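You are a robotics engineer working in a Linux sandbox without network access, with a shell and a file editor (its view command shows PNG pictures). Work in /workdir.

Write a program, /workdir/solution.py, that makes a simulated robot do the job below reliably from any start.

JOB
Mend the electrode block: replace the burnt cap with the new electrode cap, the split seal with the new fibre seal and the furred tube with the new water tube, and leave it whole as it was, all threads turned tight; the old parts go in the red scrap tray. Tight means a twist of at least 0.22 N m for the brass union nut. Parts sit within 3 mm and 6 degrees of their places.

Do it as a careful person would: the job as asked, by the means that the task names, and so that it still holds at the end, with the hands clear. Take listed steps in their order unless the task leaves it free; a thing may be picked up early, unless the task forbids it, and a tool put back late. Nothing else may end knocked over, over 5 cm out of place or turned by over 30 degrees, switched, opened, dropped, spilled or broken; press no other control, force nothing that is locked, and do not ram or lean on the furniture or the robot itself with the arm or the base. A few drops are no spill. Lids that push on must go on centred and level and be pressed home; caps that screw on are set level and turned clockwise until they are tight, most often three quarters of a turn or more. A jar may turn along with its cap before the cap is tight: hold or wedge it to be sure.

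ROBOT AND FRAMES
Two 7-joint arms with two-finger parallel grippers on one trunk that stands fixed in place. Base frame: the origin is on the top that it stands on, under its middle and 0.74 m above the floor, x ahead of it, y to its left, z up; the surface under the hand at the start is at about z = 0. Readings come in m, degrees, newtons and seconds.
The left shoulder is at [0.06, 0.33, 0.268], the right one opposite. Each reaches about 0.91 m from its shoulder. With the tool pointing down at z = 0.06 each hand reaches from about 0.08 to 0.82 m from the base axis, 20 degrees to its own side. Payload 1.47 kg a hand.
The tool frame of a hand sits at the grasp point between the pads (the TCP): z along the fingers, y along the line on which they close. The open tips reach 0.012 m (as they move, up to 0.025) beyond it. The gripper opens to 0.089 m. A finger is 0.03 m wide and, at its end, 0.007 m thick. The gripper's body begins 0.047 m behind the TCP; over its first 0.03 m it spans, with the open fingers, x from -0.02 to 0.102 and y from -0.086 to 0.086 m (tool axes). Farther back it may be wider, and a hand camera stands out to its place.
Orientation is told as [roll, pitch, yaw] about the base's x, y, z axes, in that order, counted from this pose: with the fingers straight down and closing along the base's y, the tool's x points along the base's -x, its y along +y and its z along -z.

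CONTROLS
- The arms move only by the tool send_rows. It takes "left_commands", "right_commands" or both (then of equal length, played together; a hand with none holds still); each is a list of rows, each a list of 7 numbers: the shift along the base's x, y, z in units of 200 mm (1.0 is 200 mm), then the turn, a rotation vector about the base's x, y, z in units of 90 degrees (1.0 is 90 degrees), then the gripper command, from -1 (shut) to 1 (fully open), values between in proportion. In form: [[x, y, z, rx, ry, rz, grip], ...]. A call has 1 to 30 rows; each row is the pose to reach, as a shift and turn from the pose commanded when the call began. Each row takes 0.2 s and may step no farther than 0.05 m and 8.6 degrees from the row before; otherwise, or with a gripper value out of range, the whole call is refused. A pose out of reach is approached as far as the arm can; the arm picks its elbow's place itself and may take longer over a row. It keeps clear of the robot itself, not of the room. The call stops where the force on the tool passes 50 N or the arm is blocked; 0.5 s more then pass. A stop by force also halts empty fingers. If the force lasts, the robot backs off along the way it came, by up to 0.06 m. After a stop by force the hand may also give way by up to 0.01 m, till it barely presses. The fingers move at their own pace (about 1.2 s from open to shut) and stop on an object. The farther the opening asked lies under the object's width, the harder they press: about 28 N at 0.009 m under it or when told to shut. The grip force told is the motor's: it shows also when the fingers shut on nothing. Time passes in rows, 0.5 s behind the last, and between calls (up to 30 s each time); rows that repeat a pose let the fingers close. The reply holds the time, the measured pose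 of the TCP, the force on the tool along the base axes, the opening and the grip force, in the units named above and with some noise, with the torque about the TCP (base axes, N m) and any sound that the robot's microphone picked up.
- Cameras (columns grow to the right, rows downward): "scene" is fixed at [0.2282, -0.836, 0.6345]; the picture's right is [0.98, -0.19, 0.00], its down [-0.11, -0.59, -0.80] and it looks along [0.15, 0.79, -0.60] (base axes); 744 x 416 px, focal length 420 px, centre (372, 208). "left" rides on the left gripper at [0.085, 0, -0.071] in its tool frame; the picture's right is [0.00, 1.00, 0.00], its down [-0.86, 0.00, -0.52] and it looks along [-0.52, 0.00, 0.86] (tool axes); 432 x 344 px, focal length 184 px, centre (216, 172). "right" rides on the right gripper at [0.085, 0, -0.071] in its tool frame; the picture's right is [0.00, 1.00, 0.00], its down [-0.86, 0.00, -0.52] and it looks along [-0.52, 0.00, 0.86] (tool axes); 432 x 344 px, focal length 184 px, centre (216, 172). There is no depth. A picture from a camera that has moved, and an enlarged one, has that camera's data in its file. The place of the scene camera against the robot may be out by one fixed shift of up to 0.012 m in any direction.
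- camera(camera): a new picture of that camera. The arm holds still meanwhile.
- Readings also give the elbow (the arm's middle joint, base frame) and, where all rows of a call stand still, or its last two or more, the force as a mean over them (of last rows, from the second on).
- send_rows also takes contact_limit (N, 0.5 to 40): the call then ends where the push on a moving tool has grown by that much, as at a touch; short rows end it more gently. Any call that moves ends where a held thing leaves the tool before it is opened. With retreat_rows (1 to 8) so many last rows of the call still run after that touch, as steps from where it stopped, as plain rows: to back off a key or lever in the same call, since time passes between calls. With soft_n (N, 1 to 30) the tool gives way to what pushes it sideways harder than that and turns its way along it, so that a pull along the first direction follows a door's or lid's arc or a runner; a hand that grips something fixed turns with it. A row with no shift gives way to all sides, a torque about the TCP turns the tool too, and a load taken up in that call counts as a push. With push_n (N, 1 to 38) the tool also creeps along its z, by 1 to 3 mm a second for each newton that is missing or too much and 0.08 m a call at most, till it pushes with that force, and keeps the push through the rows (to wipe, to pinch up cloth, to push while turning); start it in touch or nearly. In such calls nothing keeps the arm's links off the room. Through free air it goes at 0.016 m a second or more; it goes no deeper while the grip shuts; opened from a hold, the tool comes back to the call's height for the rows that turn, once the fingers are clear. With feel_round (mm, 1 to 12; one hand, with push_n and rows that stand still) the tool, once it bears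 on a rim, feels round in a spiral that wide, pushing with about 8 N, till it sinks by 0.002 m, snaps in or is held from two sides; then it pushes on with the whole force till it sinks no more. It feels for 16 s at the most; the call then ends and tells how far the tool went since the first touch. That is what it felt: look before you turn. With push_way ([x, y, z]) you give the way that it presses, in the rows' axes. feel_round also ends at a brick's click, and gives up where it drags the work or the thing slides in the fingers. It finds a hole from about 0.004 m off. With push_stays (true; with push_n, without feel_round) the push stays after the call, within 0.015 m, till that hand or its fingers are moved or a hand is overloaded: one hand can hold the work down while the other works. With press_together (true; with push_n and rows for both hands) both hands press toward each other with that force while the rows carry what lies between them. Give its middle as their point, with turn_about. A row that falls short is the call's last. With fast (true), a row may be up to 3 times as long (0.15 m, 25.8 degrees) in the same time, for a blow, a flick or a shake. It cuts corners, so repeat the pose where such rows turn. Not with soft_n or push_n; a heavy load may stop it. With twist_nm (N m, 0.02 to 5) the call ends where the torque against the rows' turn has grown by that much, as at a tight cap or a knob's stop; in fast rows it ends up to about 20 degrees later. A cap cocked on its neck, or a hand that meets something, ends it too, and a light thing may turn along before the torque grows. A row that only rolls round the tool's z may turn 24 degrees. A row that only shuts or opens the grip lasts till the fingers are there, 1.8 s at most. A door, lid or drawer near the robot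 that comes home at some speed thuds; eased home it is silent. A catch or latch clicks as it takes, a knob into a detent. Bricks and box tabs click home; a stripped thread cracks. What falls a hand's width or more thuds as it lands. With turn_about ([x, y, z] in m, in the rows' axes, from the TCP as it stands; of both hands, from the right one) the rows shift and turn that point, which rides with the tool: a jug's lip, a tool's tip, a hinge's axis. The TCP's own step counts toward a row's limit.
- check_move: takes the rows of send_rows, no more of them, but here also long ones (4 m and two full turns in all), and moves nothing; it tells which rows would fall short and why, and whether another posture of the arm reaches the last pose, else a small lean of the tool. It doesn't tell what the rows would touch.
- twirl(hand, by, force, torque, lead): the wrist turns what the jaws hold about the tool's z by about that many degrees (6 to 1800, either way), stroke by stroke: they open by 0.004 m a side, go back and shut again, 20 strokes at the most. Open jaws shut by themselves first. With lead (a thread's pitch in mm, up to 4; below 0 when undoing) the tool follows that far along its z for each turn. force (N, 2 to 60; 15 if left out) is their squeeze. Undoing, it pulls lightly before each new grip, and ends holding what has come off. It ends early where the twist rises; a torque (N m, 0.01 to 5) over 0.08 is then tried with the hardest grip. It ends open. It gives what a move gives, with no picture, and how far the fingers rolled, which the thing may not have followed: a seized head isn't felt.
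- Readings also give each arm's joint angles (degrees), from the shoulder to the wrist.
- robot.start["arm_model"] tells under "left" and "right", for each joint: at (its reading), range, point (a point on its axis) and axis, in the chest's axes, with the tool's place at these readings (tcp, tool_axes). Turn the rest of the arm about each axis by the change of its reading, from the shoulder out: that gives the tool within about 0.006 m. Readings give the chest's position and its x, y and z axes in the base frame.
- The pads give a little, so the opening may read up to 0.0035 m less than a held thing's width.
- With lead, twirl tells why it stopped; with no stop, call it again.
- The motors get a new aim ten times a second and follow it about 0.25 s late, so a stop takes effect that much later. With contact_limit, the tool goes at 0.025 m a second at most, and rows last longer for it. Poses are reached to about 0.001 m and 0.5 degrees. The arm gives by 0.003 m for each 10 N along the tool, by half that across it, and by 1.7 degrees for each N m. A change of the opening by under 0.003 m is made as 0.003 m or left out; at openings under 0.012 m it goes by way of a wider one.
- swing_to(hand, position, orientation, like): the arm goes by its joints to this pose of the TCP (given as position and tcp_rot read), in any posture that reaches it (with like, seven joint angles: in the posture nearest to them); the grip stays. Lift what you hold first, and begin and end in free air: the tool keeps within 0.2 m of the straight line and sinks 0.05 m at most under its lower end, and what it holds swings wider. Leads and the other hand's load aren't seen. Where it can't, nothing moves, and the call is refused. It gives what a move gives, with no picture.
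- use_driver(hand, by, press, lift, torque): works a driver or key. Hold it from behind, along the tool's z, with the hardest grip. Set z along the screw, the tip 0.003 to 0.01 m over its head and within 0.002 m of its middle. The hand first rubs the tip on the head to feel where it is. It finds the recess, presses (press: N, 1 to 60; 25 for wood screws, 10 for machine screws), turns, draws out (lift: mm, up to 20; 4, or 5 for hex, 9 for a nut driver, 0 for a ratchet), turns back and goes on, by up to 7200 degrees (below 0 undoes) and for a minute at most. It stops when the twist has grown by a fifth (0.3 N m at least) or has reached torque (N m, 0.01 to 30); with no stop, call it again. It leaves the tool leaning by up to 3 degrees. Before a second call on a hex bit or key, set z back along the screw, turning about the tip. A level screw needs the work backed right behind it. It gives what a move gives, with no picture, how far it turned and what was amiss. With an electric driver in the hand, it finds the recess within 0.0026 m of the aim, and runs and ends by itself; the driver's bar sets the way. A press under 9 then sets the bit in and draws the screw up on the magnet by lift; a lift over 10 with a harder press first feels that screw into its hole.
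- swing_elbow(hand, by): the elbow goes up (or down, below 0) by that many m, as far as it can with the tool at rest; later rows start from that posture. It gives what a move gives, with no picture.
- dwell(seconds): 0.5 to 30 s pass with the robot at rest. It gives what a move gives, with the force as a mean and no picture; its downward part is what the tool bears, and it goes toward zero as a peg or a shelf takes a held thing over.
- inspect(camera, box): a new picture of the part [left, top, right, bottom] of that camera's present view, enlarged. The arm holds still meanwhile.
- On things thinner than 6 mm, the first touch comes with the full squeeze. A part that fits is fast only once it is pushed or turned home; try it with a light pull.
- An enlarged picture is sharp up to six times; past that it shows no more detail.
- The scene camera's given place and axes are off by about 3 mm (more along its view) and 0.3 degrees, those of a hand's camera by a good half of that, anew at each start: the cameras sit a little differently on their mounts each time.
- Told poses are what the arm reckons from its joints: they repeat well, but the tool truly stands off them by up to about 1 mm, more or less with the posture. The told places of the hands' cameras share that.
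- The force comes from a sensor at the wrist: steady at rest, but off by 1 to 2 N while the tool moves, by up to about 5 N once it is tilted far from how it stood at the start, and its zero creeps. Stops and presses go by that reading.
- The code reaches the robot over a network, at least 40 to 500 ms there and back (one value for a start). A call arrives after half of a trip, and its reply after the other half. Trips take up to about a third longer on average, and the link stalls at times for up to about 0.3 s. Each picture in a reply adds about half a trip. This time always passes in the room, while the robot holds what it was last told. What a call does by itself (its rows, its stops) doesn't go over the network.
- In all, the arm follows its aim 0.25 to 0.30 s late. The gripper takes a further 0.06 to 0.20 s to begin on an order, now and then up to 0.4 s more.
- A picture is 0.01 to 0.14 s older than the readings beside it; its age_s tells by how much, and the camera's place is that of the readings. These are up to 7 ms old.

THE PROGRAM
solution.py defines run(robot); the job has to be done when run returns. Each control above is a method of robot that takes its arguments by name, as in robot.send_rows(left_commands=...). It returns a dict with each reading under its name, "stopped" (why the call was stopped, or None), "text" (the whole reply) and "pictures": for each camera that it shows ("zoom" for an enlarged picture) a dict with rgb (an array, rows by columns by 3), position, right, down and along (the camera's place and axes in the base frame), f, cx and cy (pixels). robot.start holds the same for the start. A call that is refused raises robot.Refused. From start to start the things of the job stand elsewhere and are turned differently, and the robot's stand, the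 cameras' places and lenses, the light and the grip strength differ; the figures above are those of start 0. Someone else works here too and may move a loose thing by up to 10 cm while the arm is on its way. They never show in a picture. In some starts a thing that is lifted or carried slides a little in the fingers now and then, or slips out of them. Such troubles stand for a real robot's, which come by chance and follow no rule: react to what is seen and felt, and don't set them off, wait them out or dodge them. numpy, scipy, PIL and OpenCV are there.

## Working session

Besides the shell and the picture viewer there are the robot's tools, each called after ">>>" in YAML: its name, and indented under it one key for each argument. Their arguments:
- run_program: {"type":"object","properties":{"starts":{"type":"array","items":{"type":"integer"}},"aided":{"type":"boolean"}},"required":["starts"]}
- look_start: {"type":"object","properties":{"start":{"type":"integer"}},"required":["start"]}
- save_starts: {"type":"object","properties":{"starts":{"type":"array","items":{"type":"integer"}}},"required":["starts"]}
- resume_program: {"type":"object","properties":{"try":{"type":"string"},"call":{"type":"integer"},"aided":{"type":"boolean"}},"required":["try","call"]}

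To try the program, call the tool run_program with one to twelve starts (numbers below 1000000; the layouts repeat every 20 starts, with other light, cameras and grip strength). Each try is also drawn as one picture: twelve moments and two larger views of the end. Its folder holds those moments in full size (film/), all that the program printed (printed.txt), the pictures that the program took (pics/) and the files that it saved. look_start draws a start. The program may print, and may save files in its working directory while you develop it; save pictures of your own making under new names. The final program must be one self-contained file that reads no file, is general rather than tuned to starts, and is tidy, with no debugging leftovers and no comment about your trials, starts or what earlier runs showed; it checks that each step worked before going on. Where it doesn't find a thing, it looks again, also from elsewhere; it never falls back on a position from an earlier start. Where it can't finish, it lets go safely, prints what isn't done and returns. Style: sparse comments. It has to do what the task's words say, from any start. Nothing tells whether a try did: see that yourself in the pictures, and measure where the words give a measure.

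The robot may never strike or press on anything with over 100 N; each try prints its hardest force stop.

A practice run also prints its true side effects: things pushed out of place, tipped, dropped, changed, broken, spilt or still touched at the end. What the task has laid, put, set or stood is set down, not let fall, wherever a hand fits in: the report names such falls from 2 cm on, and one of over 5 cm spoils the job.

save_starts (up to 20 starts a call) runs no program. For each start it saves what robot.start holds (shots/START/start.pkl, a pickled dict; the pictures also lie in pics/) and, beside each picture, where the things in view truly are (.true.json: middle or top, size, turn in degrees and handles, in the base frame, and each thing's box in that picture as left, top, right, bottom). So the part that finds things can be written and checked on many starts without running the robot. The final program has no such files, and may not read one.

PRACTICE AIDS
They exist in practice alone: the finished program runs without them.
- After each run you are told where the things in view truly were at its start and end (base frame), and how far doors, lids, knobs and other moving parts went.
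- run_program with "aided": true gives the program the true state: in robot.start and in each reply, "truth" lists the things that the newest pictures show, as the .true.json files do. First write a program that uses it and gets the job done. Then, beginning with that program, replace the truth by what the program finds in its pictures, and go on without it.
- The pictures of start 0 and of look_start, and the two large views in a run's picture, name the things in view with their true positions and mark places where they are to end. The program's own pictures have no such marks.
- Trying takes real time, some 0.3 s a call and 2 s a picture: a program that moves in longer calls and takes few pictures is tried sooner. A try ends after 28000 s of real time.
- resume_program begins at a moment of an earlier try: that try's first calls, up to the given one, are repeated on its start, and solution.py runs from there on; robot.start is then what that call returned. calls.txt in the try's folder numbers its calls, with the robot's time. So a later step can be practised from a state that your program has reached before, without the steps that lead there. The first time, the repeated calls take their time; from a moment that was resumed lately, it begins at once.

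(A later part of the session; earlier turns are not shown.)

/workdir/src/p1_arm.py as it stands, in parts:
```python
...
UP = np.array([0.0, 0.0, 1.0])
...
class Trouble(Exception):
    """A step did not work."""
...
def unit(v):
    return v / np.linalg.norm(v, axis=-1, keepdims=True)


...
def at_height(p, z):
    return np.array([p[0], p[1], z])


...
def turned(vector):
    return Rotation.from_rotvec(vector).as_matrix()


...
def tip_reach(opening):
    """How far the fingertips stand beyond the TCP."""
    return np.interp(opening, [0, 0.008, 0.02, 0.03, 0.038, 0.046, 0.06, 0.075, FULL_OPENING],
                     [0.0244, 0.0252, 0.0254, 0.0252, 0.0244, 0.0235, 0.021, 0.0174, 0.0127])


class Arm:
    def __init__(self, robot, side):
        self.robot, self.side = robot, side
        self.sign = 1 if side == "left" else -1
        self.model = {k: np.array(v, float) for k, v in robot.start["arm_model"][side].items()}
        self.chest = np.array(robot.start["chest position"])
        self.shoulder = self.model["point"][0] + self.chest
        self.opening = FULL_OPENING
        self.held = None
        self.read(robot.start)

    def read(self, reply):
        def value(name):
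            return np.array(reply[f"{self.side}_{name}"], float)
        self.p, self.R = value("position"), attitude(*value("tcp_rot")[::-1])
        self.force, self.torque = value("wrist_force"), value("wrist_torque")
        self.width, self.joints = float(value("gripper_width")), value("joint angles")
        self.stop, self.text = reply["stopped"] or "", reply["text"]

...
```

```bash
cd /workdir
cat > tmp/show.py <<'E'
import sys,pickle,cv2,numpy as np
out,cols,w=sys.argv[1],int(sys.argv[2]),int(sys.argv[3])
ims=[]
for f in sys.argv[4:]:
    i=pickle.load(open(f,'rb'))['rgb'][...,::-1].copy(); i=cv2.resize(i,(w,int(w*344/432)),interpolation=cv2.INTER_AREA)
    cv2.putText(i,f.split('/')[-1][:-4],(3,12),0,0.4,(0,255,0),1); ims.append(i)
while len(ims)%cols: ims.append(np.zeros_like(ims[0]))
cv2.imwrite(out,np.vstack([np.hstack(ims[k:k+cols]) for k in range(0,len(ims),cols)]))
E
cd runs/012_start0; python3 ../../tmp/show.py ../../tmp/a.png 5 300 00* 01* 02* 03* 04* 13* 15* 19* 20* 22* 23* 24* 28* 30* 32* 36* 47* 49* 50* 51* 53* 54* 58* 61* 62*
```

```text
(no output)
```

View /workdir/tmp/a.png

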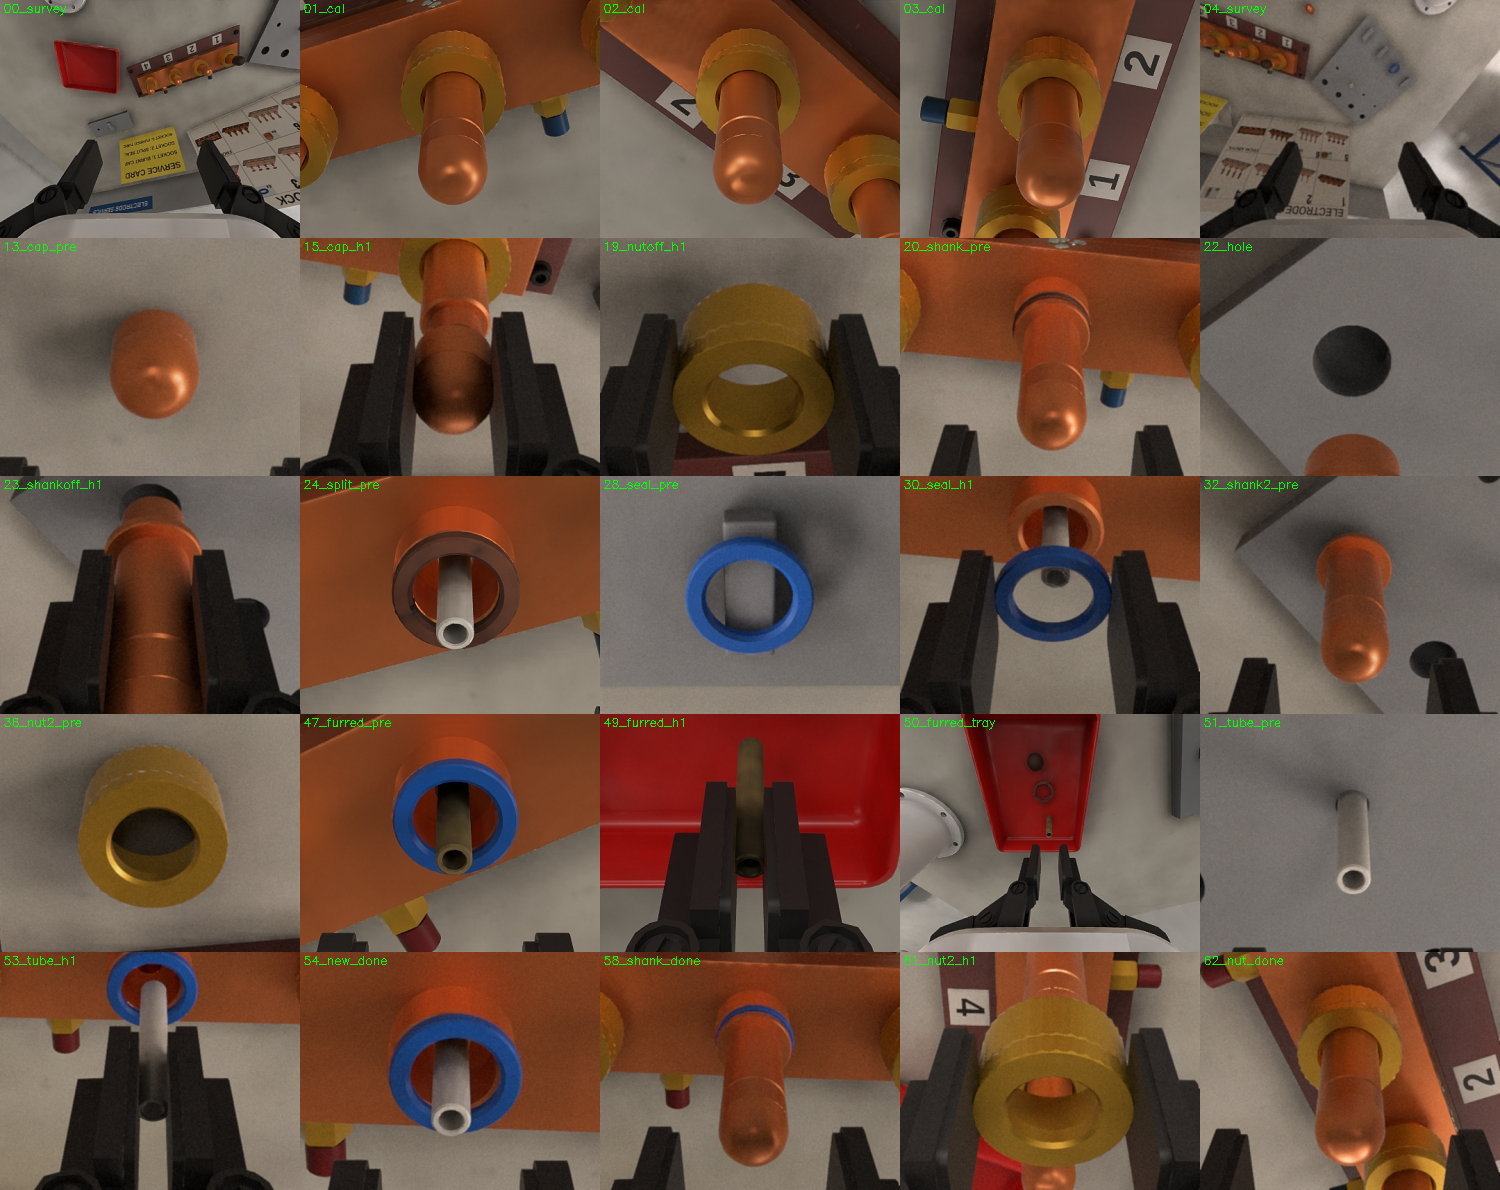

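```bash
cd /workdir; cat > src/p2_fit.py <<'E'


class Shape:
    """A turned part, or a stack of them, given by outlines of (radius, height) corners in mm.

    A corner with a third entry draws no edge of its own. Screens only hide what is behind them.
    """
    CELL = 0.0001

    def __init__(self, outlines, dome=None, screens=()):
        self.outlines, self.dome = outlines, dome
        self.rings = np.array([c[:2] for o in outlines for c in o if len(c) == 2 and c[0] > 0]) / 1000
        self.walls = np.array([(a[0], h) for o in outlines for a, b in zip(o, o[1:]) if a[0] == b[0] > 0
                               and b[1] - a[1] > 2 for h in np.arange(a[1] + 0.8, b[1] - 0.5, 0.8)]).reshape(-1, 2) / 1000
        solids = [np.array([c[:2] for c in o], float) for o in (*outlines, *screens)]
        if dome:
            arc = np.radians(np.arange(0, 91, 3))
            solids.append(np.vstack([np.c_[dome[0] * np.cos(arc), dome[1] + dome[0] * np.sin(arc)], [0, dome[1]]]))
        corners = np.vstack(solids) / 1000
        self.low, self.high, self.radius = corners[:, 1].min(), corners[:, 1].max(), corners[:, 0].max()
        solid = np.zeros((int((self.high - self.low) / self.CELL) + 9, int(self.radius / self.CELL) + 5), np.uint8)
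        for s in solids:
            cv2.fillPoly(solid, [np.round((s / 1000 - [0, self.low]) / self.CELL + [0, 4]).astype(np.int32)], 1)
        self.solid = cv2.erode(solid, np.ones((5, 5), np.uint8)).astype(bool)

    def inside(self, local):
        column = np.hypot(local[..., 0], local[..., 1]) / self.CELL
        row = (local[..., 2] - self.low) / self.CELL + 4
        return self.solid[np.clip(np.round(row).astype(int), 0, len(self.solid) - 1),
                          np.clip(np.round(column).astype(int), 0, self.solid.shape[1] - 1)]

    def contour(self, origin, axis, eye):
        """The edge points that can be seen from the eye, each with the normal of its plane of sight."""
        across = eye - origin - (eye - origin) @ axis * axis + 1e-9 * np.cross(axis, [0.6, 0.8, 0.0])
        frame = np.array([unit(across), np.cross(axis, unit(across)), axis])
        eye = frame @ (eye - origin)
        points, normals = [], []
        for r, h in self.rings:
            a = np.linspace(0, 2 * np.pi, max(24, int(2 * np.pi * r / 0.0008)), endpoint=False)
            ring = np.c_[r * np.cos(a), r * np.sin(a), np.full_like(a, h)]
            points.append(ring)
            normals.append(unit(np.cross(np.c_[-np.sin(a), np.cos(a), 0 * a], eye - ring)))
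        r, h = self.walls[self.walls[:, 0] < eye[0]].T
        for side in (-1, 1):
            out = np.c_[r / eye[0], side * np.sqrt(1 - (r / eye[0]) ** 2), 0 * r]
            points.append(out * r[:, None] + np.outer(h, UP))
            normals.append(out)
        if self.dome:
            r, middle = self.dome[0] / 1000, UP * self.dome[1] / 1000
            sight, lean = unit(eye - middle), r / np.linalg.norm(eye - middle)
            a = np.linspace(0, 2 * np.pi, 78, endpoint=False)[:, None]
            out = lean * sight + np.sqrt(1 - lean ** 2) * (np.cos(a) * [0, 1, 0] + np.sin(a) * np.cross(sight, [0, 1, 0]))
            normals.append(out[out[:, 2] > 0])
            points.append(middle + r * normals[-1])
        points, normals = np.vstack(points), np.vstack(normals)
        ray = points[:, None] + unit(eye - points)[:, None] * np.geomspace(0.0003, 0.09, 70)[:, None]
        seen = ~self.inside(ray).any(axis=1)
        return origin + points[seen] @ frame, normals[seen] @ frame


class View:
    """A picture with its camera; that of a hand also knows where the fingers are."""

    def __init__(self, picture, arm=None):
        self.rgb = picture["rgb"]
        self.eye = np.array(picture["position"], float)
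        self.axes = Rotation.from_matrix(np.array([picture[k] for k in ("right", "down", "along")])).as_matrix()
        self.f, self.centre = picture["f"], np.array([picture["cx"], picture["cy"]]) - 0.5
        self.hand = arm and (arm.p, arm.R, arm.width)
        if arm:
            self.eye = self.eye + arm.R @ arm.mount[:3]
            self.axes = self.axes @ turned(arm.R @ arm.mount[3:]).T
        light = np.log(cv2.GaussianBlur(self.rgb.astype(np.float32), (0, 0), 0.7) + 14)
        self.tones = light @ np.array([[0.33, 1.4, 0.6], [0.33, -1.4, 0.6], [0.33, 0.0, -1.2]], np.float32)

    def project(self, points):
        local = (points - self.eye) @ self.axes.T
        return self.centre + self.f * local[..., :2] / np.maximum(local[..., 2:], 1e-4)

    def ground(self, pixels, z):
        """Where the rays through these pixels meet the level plane at z."""
        rays = ((pixels - self.centre) / self.f) @ self.axes[:2] + self.axes[2]
        return self.eye + rays * ((z - self.eye[2]) / np.minimum(rays[..., 2:], -1e-3))

    def shows(self, points, margin=3):
        pixels = self.project(points)
        shown = np.all((pixels > margin) & (pixels < np.array(self.rgb.shape[1::-1]) - 1 - margin), axis=-1)
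        if self.hand:
            p, R, width = self.hand
            local, eye = (points - p) @ R, (self.eye - p) @ R
            for x in (0.015, 0.008, 0.0, -0.015):
                share = (x - eye[0]) / np.minimum(local[..., 0] - eye[0], -1e-6)
                y, z = (eye[k] + share * (local[..., k] - eye[k]) for k in (1, 2))
                back = tip_reach(width) - z
                shown &= ~((share < 0.985) & (back > 0) & (np.abs(y) > width / 2 + 0.0002)
                           & (np.abs(y) < width / 2 + 0.009 + 0.75 * back))
            shown &= (local[..., 2] - eye[2]) > 0.3 * (eye[0] - local[..., 0])
        return shown

    def sample(self, image, pixels):
        pixels = pixels.astype(np.float32)
        return cv2.remap(image, pixels[..., 0], pixels[..., 1], cv2.INTER_LINEAR, borderMode=cv2.BORDER_REPLICATE)

    def edges(self, points, normals, offsets):
        """How strong an edge lies at each offset along each point's normal, from 0 to 1."""
        along = unit(np.cross(normals, points - self.eye))
        lines = points[:, None] + normals[:, None] * offsets[:, None]
        pixel = np.linalg.norm(points.mean(axis=0) - self.eye) / self.f
        profile = np.mean([self.sample(self.tones, self.project(lines + along[:, None] * s * pixel))
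                           for s in (-2.4, -1.2, 0, 1.2, 2.4)], axis=0)
        pitch = (offsets[1] - offsets[0]) / pixel
        slope = ndimage.gaussian_filter1d(profile, max(0.8 / pitch, 0.6), axis=1, order=1, mode="nearest") / pitch
        return np.linalg.norm(slope, axis=2)


def freedoms(shifts=(), turns=(), pivot=(0, 0, 0)):
    """Ways in which a thing may be off, each as large as is likely: rows of a shift and a turn about the origin."""
    return np.array([np.r_[s, 0, 0, 0] for s in shifts] + [np.r_[np.cross(pivot, t), t] for t in turns])


class Sighting:
    """A shape as it is expected in a view."""
    STEP = 0.00008

    def __init__(self, shape, view, origin, axis, ways):
        self.shape, self.view, self.origin, self.axis, self.ways = shape, view, origin, axis, ways

    def pose(self, amounts):
        shift, turn = np.split(amounts @ self.ways, 2)
        return self.origin + shift + np.cross(turn, self.origin), turned(turn) @ self.axis

    def measure(self, amounts, reach):
        """Edge strengths across the expected contour, and how the contour moves with the amounts."""
        points, normals = self.shape.contour(*self.pose(amounts), self.view.eye)
        shown = self.view.shows(points)
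        points, normals = points[shown], normals[shown]
        if len(points) < 20:
            raise Trouble("a part is out of view")
        offsets = np.arange(-reach, reach + 1e-6, self.STEP)
        return self.view.edges(points, normals, offsets), offsets, np.c_[normals, np.cross(points, normals)] @ self.ways.T


def search(sighting, span, count):
    """The amounts, within the span and for the first so many ways, at which most edges are met."""
    amounts = np.zeros(len(sighting.ways))
    sizes = np.linalg.norm(sighting.ways[:count, :3], axis=1)
    strength, offsets, moves = sighting.measure(amounts, span * np.sqrt(count) + 0.001)
    strength = strength / (strength + 0.05)
    strength = ndimage.gaussian_filter1d(ndimage.maximum_filter1d(strength, 3, axis=1), 2, axis=1)
    steps = np.arange(-span, span + 1e-6, max(0.0003, span / (40 if count < 3 else 9)))
    grid = np.stack(np.meshgrid(*[steps] * count), axis=-1).reshape(-1, count) / sizes
    index = np.round((grid @ moves[:, :count].T - offsets[0]) / Sighting.STEP).astype(int)
    scores = strength[np.arange(len(moves)), np.clip(index, 0, len(offsets) - 1)].mean(axis=1)
    amounts[:count] = grid[np.argmax(scores)]
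    return amounts


def refine(sightings, amounts, blurs=(0.0005, 0.0003, 0.00018, 0.00012)):
    """Pulls the contours onto the nearest edges; also gives the share of the contour that lies on edges."""
    for blur in blurs:
        strength, offsets, moves = zip(*(s.measure(amounts, 0.0016) for s in sightings))
        strength, offsets, moves = np.vstack(strength), offsets[0], np.vstack(moves)
        before, here, after = strength[:, :-2], strength[:, 1:-1], strength[:, 2:]
        peaks = (here > before) & (here >= after)
        places = offsets[1:-1] + Sighting.STEP * peaks * (before - after) / np.minimum(2 * (before + after - 2 * here), -1e-9)
        worth = peaks * here ** 2 / (here ** 2 + 0.035 ** 2)
        change = np.zeros_like(amounts)
        for _ in range(12):
            weights = worth * np.exp(-0.5 * ((places - (moves @ change)[:, None]) / blur) ** 2)
            weights /= weights.sum(axis=1, keepdims=True) + 0.3
            trust = weights.sum(axis=1)
            noise = (4 * blur) ** 2
            change = np.linalg.solve((moves.T * trust) @ moves / noise + np.eye(len(amounts)),
                                     moves.T @ (weights * places).sum(axis=1) / noise - amounts)
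        amounts = amounts + change
    return amounts, float(np.mean(trust > 0.4))
E
cat > src/p2_shapes.py <<'E'


def raised(outline, height):
    return [(c[0], c[1] + height, *c[2:]) for c in outline]


CAP_OUTLINE = [(7, 0), (9.5, 0), (10, 0.5), (10, 12, 0), (0, 12), (0, 9), (7, 9, 0)]
SHANK_OUTLINE = [(6, 0), (8.2, 0), (9, 0.8), (9, 18), (14, 18), (14, 22), (10, 22), (10, 58), (0, 58), (0, 40), (6, 40, 0)]
NUT_OUTLINE = [(15.5, 0), (18.8, 0), (18.8, 22), (12, 22), (11, 21), (11, 16), (15.5, 16, 0)]
SEAL_OUTLINE = [(10.3, 0), (15, 0), (15, 4), (10.3, 4)]
TUBE_OUTLINE = [(2.5, 0), (4, 0), (4, 52), (2.5, 52)]
E
cat > tmp/dv.py <<'E'
import pickle, glob, types, sys
exec(open('/workdir/src/p1_arm.py').read()); exec(open('/workdir/src/p2_fit.py').read()); exec(open('/workdir/src/p2_shapes.py').read())
np.set_printoptions(precision=2, suppress=True, linewidth=160)
def load(f, mount=np.zeros(6)):
    p = pickle.load(open(glob.glob(f)[0], 'rb'))
    v = View(p, types.SimpleNamespace(p=p['p'], R=p['R'], width=p['width'], mount=mount)); v.d = p
    return v
def draw(v, shape, o, a, k=2, pad=0.004):
    P, N = shape.contour(o, a, v.eye); P = P[v.shows(P)]
    u = v.project(P)
    im = cv2.resize(v.rgb[..., ::-1], None, fx=k, fy=k, interpolation=cv2.INTER_CUBIC)
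    im = np.clip(255 * (im / 255.) ** 0.7, 0, 255).astype(np.uint8)
    for x, y in (u + 0.5) * k - 0.5: cv2.circle(im, (int(round(x)), int(round(y))), 1 if k > 2 else 0, (0, 255, 0), -1)
    lo = np.maximum((u.min(0) - 12) * k, 0).astype(int); hi = ((u.max(0) + 12) * k).astype(int)
    return im[lo[1]:hi[1], lo[0]:hi[0]]
def sheet(ims, out='/workdir/tmp/a.png', W=1500):
    rows = [[]]
    for i in ims:
        if sum(j.shape[1] for j in rows[-1]) + i.shape[1] > W and rows[-1]: rows.append([])
        rows[-1].append(i)
    R = []
    for r in rows:
        H = max(i.shape[0] for i in r); r = np.hstack([np.pad(i, ((0, H - i.shape[0]), (0, 0), (0, 0))) for i in r])
        R.append(np.pad(r, ((0, 0), (0, max(0, W - r.shape[1])), (0, 0)))[:, :W])
    cv2.imwrite(out, np.vstack(R))
E
cat > tmp/t1.py <<'E'
exec(open('/workdir/tmp/dv.py').read())
import time
D='/workdir/runs/012_start0/'
CAP=Shape([CAP_OUTLINE],dome=(10,12)); NUT=Shape([NUT_OUTLINE]); SEAL=Shape([SEAL_OUTLINE]); TUBE=Shape([TUBE_OUTLINE],screens=[[(4.5,0),(20,0),(20,14),(4.5,14)]])
SHANK=Shape([SHANK_OUTLINE,raised(CAP_OUTLINE,58)],dome=(10,70))
ims=[]
for f,sh,z in (('13*',CAP,0),('36*',NUT,0),('28*',SEAL,0.026),('51*',TUBE,0.006),('32*',SHANK,0.006)):
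    v=load(D+f); o=at_height(v.d['P'],z)
    t=time.time()
    s=Sighting(sh,v,o,UP,freedoms(np.diag([0.005,0.005,0.002])))
    a=search(s,0.005,2); a,q=refine([s],a); print(f,(s.pose(a)[0]-o)*1000,q,time.time()-t)
    ims.append(draw(v,sh,*s.pose(a),3 if f!='36*' else 2.5))
sheet(ims)
E
python3 tmp/t1.py
```

```text
13* [1.93 0.59 1.35] 0.9357798165137615 0.020762205123901367
36* [ 3.01  0.59 -1.7 ] 0.6408317580340265 0.05991697311401367
28* [-0.69  1.91 -2.94] 0.7016393442622951 0.0386509895324707
51* [ 1.39  1.39 -0.19] 0.8834355828220859 0.022388935089111328
32* [0.68 1.26 0.99] 0.6710816777041942 0.05826210975646973
```

View /workdir/tmp/a.png

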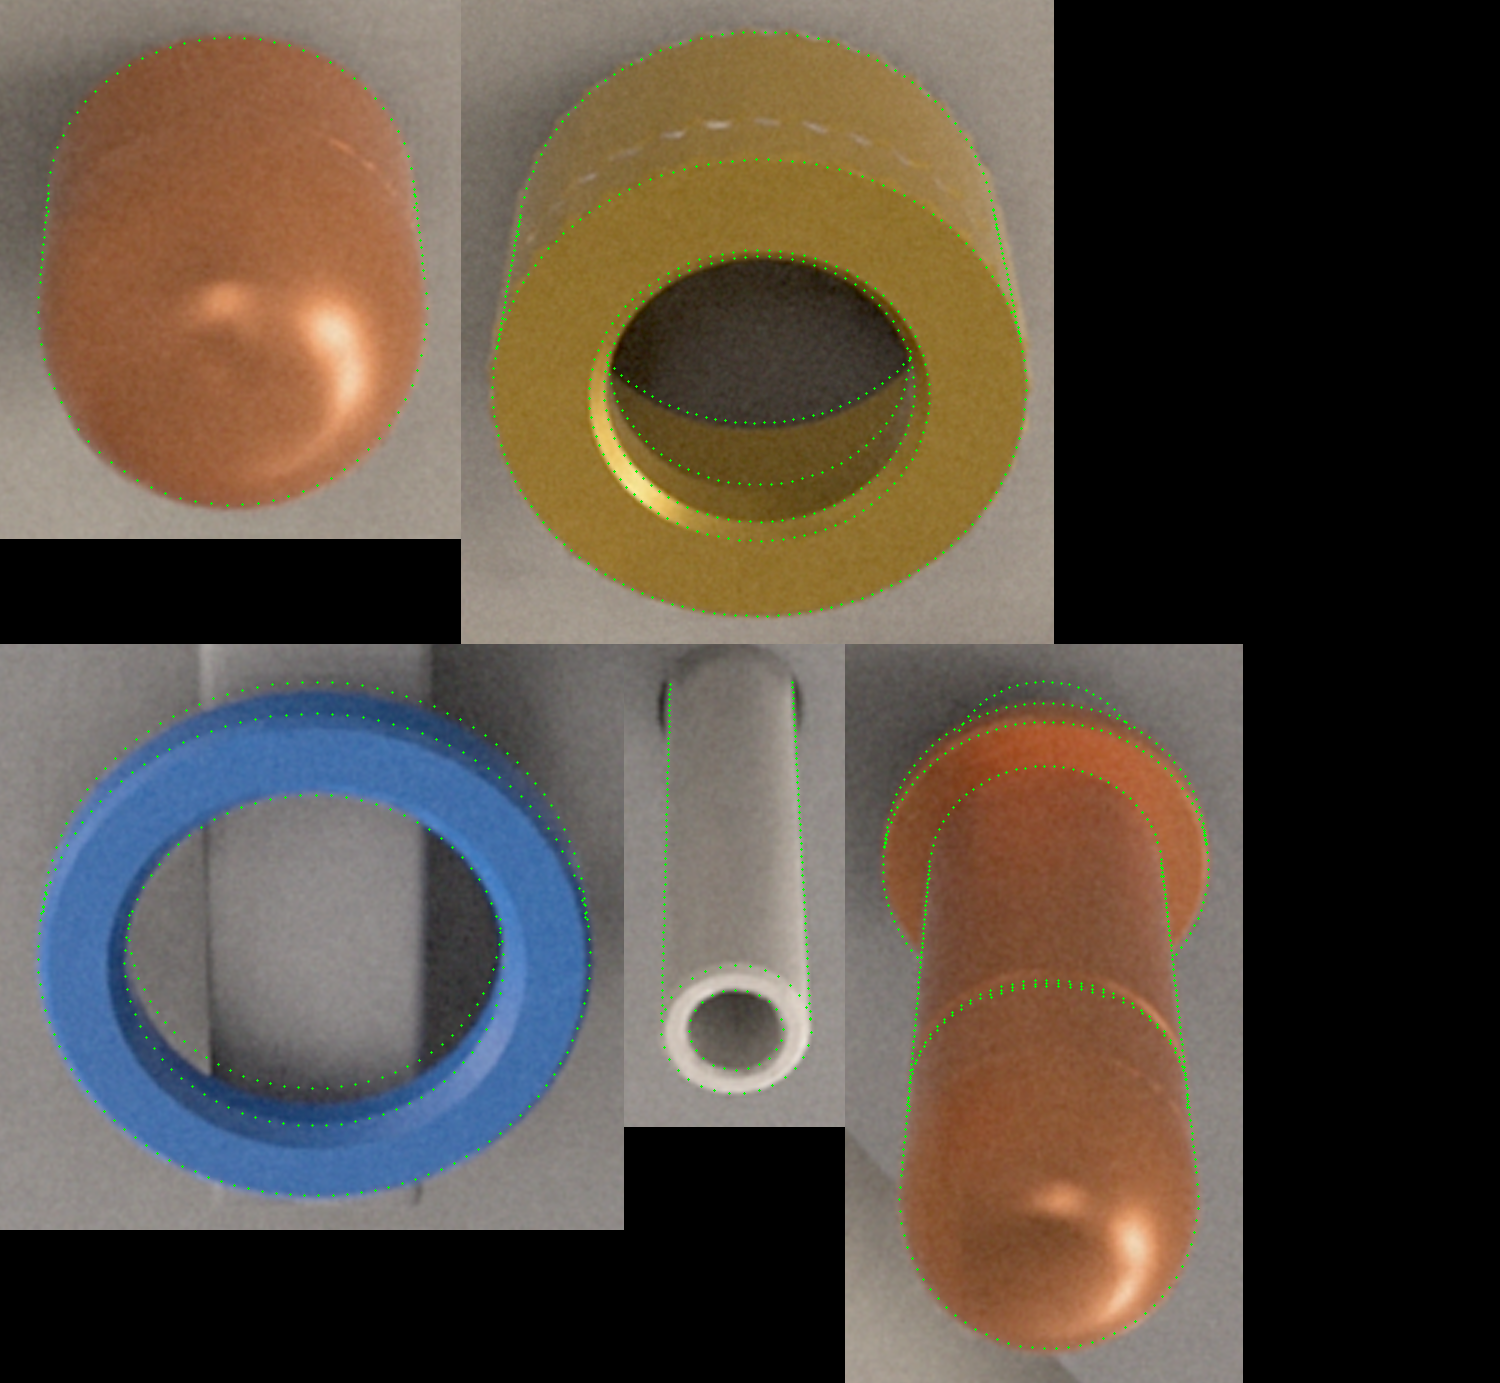

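```bash
cd /workdir && ls -la . src tmp runs
```

```text
.:
total 48
drwxr-xr-x  8 agent agent 4096 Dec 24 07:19 .
drwxr-xr-x 22 root  root  4096 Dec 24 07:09 ..
drwxr-xr-x  2 agent agent 4096 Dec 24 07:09 pics
drwxr-xr-x 16 agent agent 4096 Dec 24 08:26 runs
drwxr-xr-x 22 agent agent 4096 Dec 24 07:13 shots
-rw-r--r--  1 agent agent 9624 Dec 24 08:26 solution.py
drwxr-xr-x  2 agent agent 4096 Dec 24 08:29 src
drwxr-xr-x  3 agent agent 4096 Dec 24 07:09 start0
drwxr-xr-x  2 agent agent 4096 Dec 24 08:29 tmp

runs:
total 64
drwxr-xr-x 16 agent agent 4096 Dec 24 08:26 .
drwxr-xr-x  8 agent agent 4096 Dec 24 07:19 ..
drwxr-xr-x  4 agent agent 4096 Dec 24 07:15 002_start10
drwxr-xr-x  4 agent agent 4096 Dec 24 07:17 003_start10
drwxr-xr-x  4 agent agent 4096 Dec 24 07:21 004_start10
drwxr-xr-x  4 agent agent 4096 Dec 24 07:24 005_start10
drwxr-xr-x  4 agent agent 4096 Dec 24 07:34 006_start10
drwxr-xr-x  4 agent agent 4096 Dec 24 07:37 007_start10
drwxr-xr-x  4 agent agent 4096 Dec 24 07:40 008_start10
drwxr-xr-x  4 agent agent 4096 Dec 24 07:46 009_start10
drwxr-xr-x  3 agent agent 4096 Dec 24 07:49 010_start10
drwxr-xr-x  4 agent agent 4096 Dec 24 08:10 011_start10
drwxr-xr-x  4 agent agent 4096 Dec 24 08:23 012_start0
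drwxr-xr-x  4 agent agent 4096 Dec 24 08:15 012_start1
drwxr-xr-x  3 agent agent 4096 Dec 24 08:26 013_start0
drwxr-xr-x  4 agent agent 4096 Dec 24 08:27 014_start0

src:
total 60
drwxr-xr-x 2 agent agent 4096 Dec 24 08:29 .
drwxr-xr-x 8 agent agent 4096 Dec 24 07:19 ..
-rw-r--r-- 1 agent agent 8613 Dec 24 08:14 aided_job.py
-rw-r--r-- 1 agent agent 4752 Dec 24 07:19 dev_base.py
-rw-r--r-- 1 agent agent  512 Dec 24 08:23 dev_resume.py
-rw-r--r-- 1 agent agent 8478 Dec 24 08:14 p1_arm.py
-rw-r--r-- 1 agent agent 9970 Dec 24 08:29 p2_fit.py
-rw-r--r-- 1 agent agent  506 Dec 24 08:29 p2_shapes.py

tmp:
total 11432
drwxr-xr-x 2 agent agent    4096 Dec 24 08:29 .
drwxr-xr-x 8 agent agent    4096 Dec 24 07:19 ..
-rw-r--r-- 1 agent agent 1484767 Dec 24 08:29 a.png
-rw-r--r-- 1 agent agent 1516394 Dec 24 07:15 b.png
-rw-r--r-- 1 agent agent    1627 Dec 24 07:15 base0.py
-rw-r--r-- 1 agent agent     612 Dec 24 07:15 cat.py
-rw-r--r-- 1 agent agent    1423 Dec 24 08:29 dv.py
-rw-r--r-- 1 agent agent 2611453 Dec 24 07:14 m0.png
-rw-r--r-- 1 agent agent 2561702 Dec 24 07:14 m1.png
-rw-r--r-- 1 agent agent 2533937 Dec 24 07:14 m2.png
-rw-r--r-- 1 agent agent  949584 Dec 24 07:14 m3.png
-rw-r--r-- 1 agent agent     332 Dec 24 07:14 mont.py
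-rw-r--r-- 1 agent agent     838 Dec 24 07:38 rect.py
-rw-r--r-- 1 agent agent     465 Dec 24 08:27 show.py
-rw-r--r-- 1 agent agent     708 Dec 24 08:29 t1.py
```

```bash
cd /workdir && cat src/p1_arm.py
```

```text
"""Mends the electrode block: a new cap on socket 1, a new seal in 2 and a new tube in 3."""
import cv2
import numpy as np
from scipy import ndimage
from scipy.spatial.transform import Rotation

UP = np.array([0.0, 0.0, 1.0])
DOWN = np.diag([-1.0, 1.0, -1.0])
FULL_OPENING = 0.0888
NEAR, FAR = 0.205, 0.685


class Trouble(Exception):
    """A step did not work."""


class Slipped(Trouble):
    """The held part has left the fingers."""


def unit(v):
    return v / np.linalg.norm(v, axis=-1, keepdims=True)


def wrap(degrees):
    return (degrees + 180) % 360 - 180


def heading(degrees):
    return np.array([np.cos(np.radians(degrees)), np.sin(np.radians(degrees)), 0.0])


def bearing(v):
    return np.degrees(np.arctan2(v[1], v[0]))


def at_height(p, z):
    return np.array([p[0], p[1], z])


def apart(a, b):
    return np.hypot(a[0] - b[0], a[1] - b[1])


def turned(vector):
    return Rotation.from_rotvec(vector).as_matrix()


def attitude(yaw, pitch=0.0, roll=0.0):
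    return Rotation.from_euler("xyz", [roll, pitch, yaw], degrees=True).as_matrix() @ DOWN


def angles(R):
    """Yaw, pitch and roll of a tool attitude."""
    return Rotation.from_matrix(R @ DOWN.T).as_euler("xyz", degrees=True)[::-1]


def tip_reach(opening):
    """How far the fingertips stand beyond the TCP."""
    return np.interp(opening, [0, 0.008, 0.02, 0.03, 0.038, 0.046, 0.06, 0.075, FULL_OPENING],
                     [0.0244, 0.0252, 0.0254, 0.0252, 0.0244, 0.0235, 0.021, 0.0174, 0.0127])


class Arm:
    def __init__(self, robot, side):
        self.robot, self.side = robot, side
        self.sign = 1 if side == "left" else -1
        self.model = {k: np.array(v, float) for k, v in robot.start["arm_model"][side].items()}
        self.chest = np.array(robot.start["chest position"])
        self.shoulder = self.model["point"][0] + self.chest
        self.opening = FULL_OPENING
        self.held = None
        self.read(robot.start)

    def read(self, reply):
        def value(name):
            return np.array(reply[f"{self.side}_{name}"], float)
        self.p, self.R = value("position"), attitude(*value("tcp_rot")[::-1])
        self.force, self.torque = value("wrist_force"), value("wrist_torque")
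        self.width, self.joints = float(value("gripper_width")), value("joint angles")
        self.stop, self.text = reply["stopped"] or "", reply["text"]

    def azimuth(self, p):
        return bearing(p - self.shoulder)

    def radius(self, p):
        return apart(p, self.shoulder)

    def wrist(self, p, yaw):
        """The last joint's angle for this yaw, with the elbow up; its range ends at 175 degrees."""
        return wrap(180 + self.sign * (yaw - self.azimuth(p)))

    def yaw(self, p, wrist):
        return self.azimuth(p) + self.sign * (wrist - 180)

    def forward(self, joints):
        R, shift, axes, points = np.eye(3), np.zeros(3), [], []
        for axis, point, angle in zip(self.model["axis"], self.model["point"], np.radians(joints - self.model["at"])):
            axes.append(R @ axis)
            points.append(R @ point + shift)
            step = turned(unit(axis) * angle)
            shift, R = shift + R @ (point - step @ point), R @ step
        p = R @ self.model["tcp"] + shift
        jacobian = np.vstack([np.cross(axes, p - np.array(points)).T, np.transpose(axes)])
        return p + self.chest, R @ self.model["tool_axes"].T, jacobian

    def posture(self, p, R):
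        """Joint angles with the elbow up, or None where these do not reach the pose."""
        joints = np.array([-self.sign * self.azimuth(p), 0, 0, 120, 0, 60, self.wrist(p, angles(R)[0])])
        free = [0, 1, 3, 4, 5, 6]
        for _ in range(60):
            here, axes, J = self.forward(joints)
            error = np.r_[p - here, Rotation.from_matrix(R @ axes.T).as_rotvec()]
            if np.linalg.norm(error) < 2e-4:
                joints[6] = wrap(joints[6])
                low, high = self.model["range"].T
                return joints if np.all((joints > low + 1) & (joints < high - 1)) else None
            J = J[:, free]
            joints[free] += np.clip(np.degrees(J.T @ np.linalg.solve(J @ J.T + 1e-4 * np.eye(6), error)), -15, 15)
        return None

    def swing(self, p, R):
        like = self.posture(p, R)
        options = {} if like is None else {"like": like.tolist()}
        self.read(self.robot.swing_to(hand=self.side, position=list(map(float, p)),
                                      orientation=angles(R)[::-1].tolist(), **options))

    def send(self, steps, **options):
        """Plays (shift in m, turn in degrees) steps, each counted from the present pose."""
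        grip = float(np.clip(2 * self.opening / FULL_OPENING - 1, -1, 1))
        rows = [[*map(float, np.divide(shift, 0.2)), *map(float, np.divide(turn, 90)), grip] for shift, turn in steps]
        self.read(self.robot.send_rows(**{f"{self.side}_commands": rows}, **options))
        if self.held and ("left the tool" in self.stop or self.width < self.held.width - 0.006):
            raise Slipped(f"the {self.held.name} slipped out of the fingers")
        return bool(self.stop)

    def follow(self, poses, **options):
        """Runs through the poses and tells whether something stopped the arm."""
        for first in range(0, len(poses), 30):
            steps = [(p - self.p, Rotation.from_matrix(R @ self.R.T).as_rotvec(degrees=True))
                     for p, R in poses[first:first + 30]]
            if self.send(steps, **options):
                return True
        return False

    def line(self, start, end, step):
        (p0, R0), (p1, R1) = start, end
        turn = Rotation.from_matrix(R1 @ R0.T).as_rotvec()
        count = int(max(1, np.ceil(np.linalg.norm(p1 - p0) / step), np.ceil(np.degrees(np.linalg.norm(turn)) / 8)))
        return [(p0 + (p1 - p0) * t, turned(turn * t) @ R0) for t in np.arange(1, count + 1) / count]

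    def move(self, p, R=None, step=0.03, **options):
        return self.follow(self.line((self.p, self.R), (p, self.R if R is None else R), step), **options)

    def arc(self, start, end):
        """Poses round the shoulder that keep the last joint within its range."""
        def polar(p, R):
            yaw, pitch, roll = angles(R)
            return np.array([self.azimuth(p), self.radius(p), p[2], self.wrist(p, yaw), pitch, roll])

        def pose(v):
            p = at_height(self.shoulder + v[1] * heading(v[0]), v[2])
            return p, attitude(self.yaw(p, v[3]), v[4], v[5])
        a, b = polar(*start), polar(*end)
        d = b - a
        length = np.linalg.norm([np.radians(d[0]) * max(a[1], b[1]), d[1], d[2]])
        turn = np.linalg.norm([d[0] + self.sign * d[3], d[4], d[5]])
        count = int(max(1, np.ceil(length / 0.04), np.ceil(turn / 8)))
        return [pose(a + d * t) for t in np.arange(1, count + 1) / count]

    def travel(self, p, R, height):
        """Up to the given height, across and down."""
        here = (self.p, self.R)
        rise = (at_height(self.p, max(height, self.p[2])), self.R)
        over = (at_height(p, max(height, p[2])), R)
        poses = self.line(here, rise, 0.025) + self.arc(rise, over) + self.line(over, (p, R), 0.03)
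        if self.follow(poses) or np.linalg.norm(self.p - p) > 0.006:
            raise Trouble(f"the {self.side} arm did not get to {np.round(p, 3)}")

    def settle(self, target, R, point=(0, 0, 0)):
        """Brings a point of the tool exactly to the target."""
        for _ in range(4):
            error = target - (self.p + self.R @ point)
            askew = np.degrees(Rotation.from_matrix(R @ self.R.T).magnitude()) > 0.5
            if np.hypot(*error[:2]) < 0.00025 and abs(error[2]) < 0.0004 and not askew:
                return
            aim = R if askew else self.R
            self.move(target - aim @ point, aim)

    def feel(self, shift, limit=3.0, step=0.002):
        """Moves until something is touched and tells whether it was."""
        return self.move(self.p + shift, step=step, contact_limit=limit)

    def roll(self, degrees, rise=0.0, step=22.0, **options):
        """Turns the tool about its own axis, counter-clockwise seen from above."""
        count = int(np.ceil(abs(degrees) / step))
        back = -self.R[:, 2]
        return self.send([(back * rise * t, back * degrees * t) for t in np.arange(1, count + 1) / count], **options)

    def jaws(self, opening):
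        self.opening = opening
        self.send([(np.zeros(3), np.zeros(3))])
```

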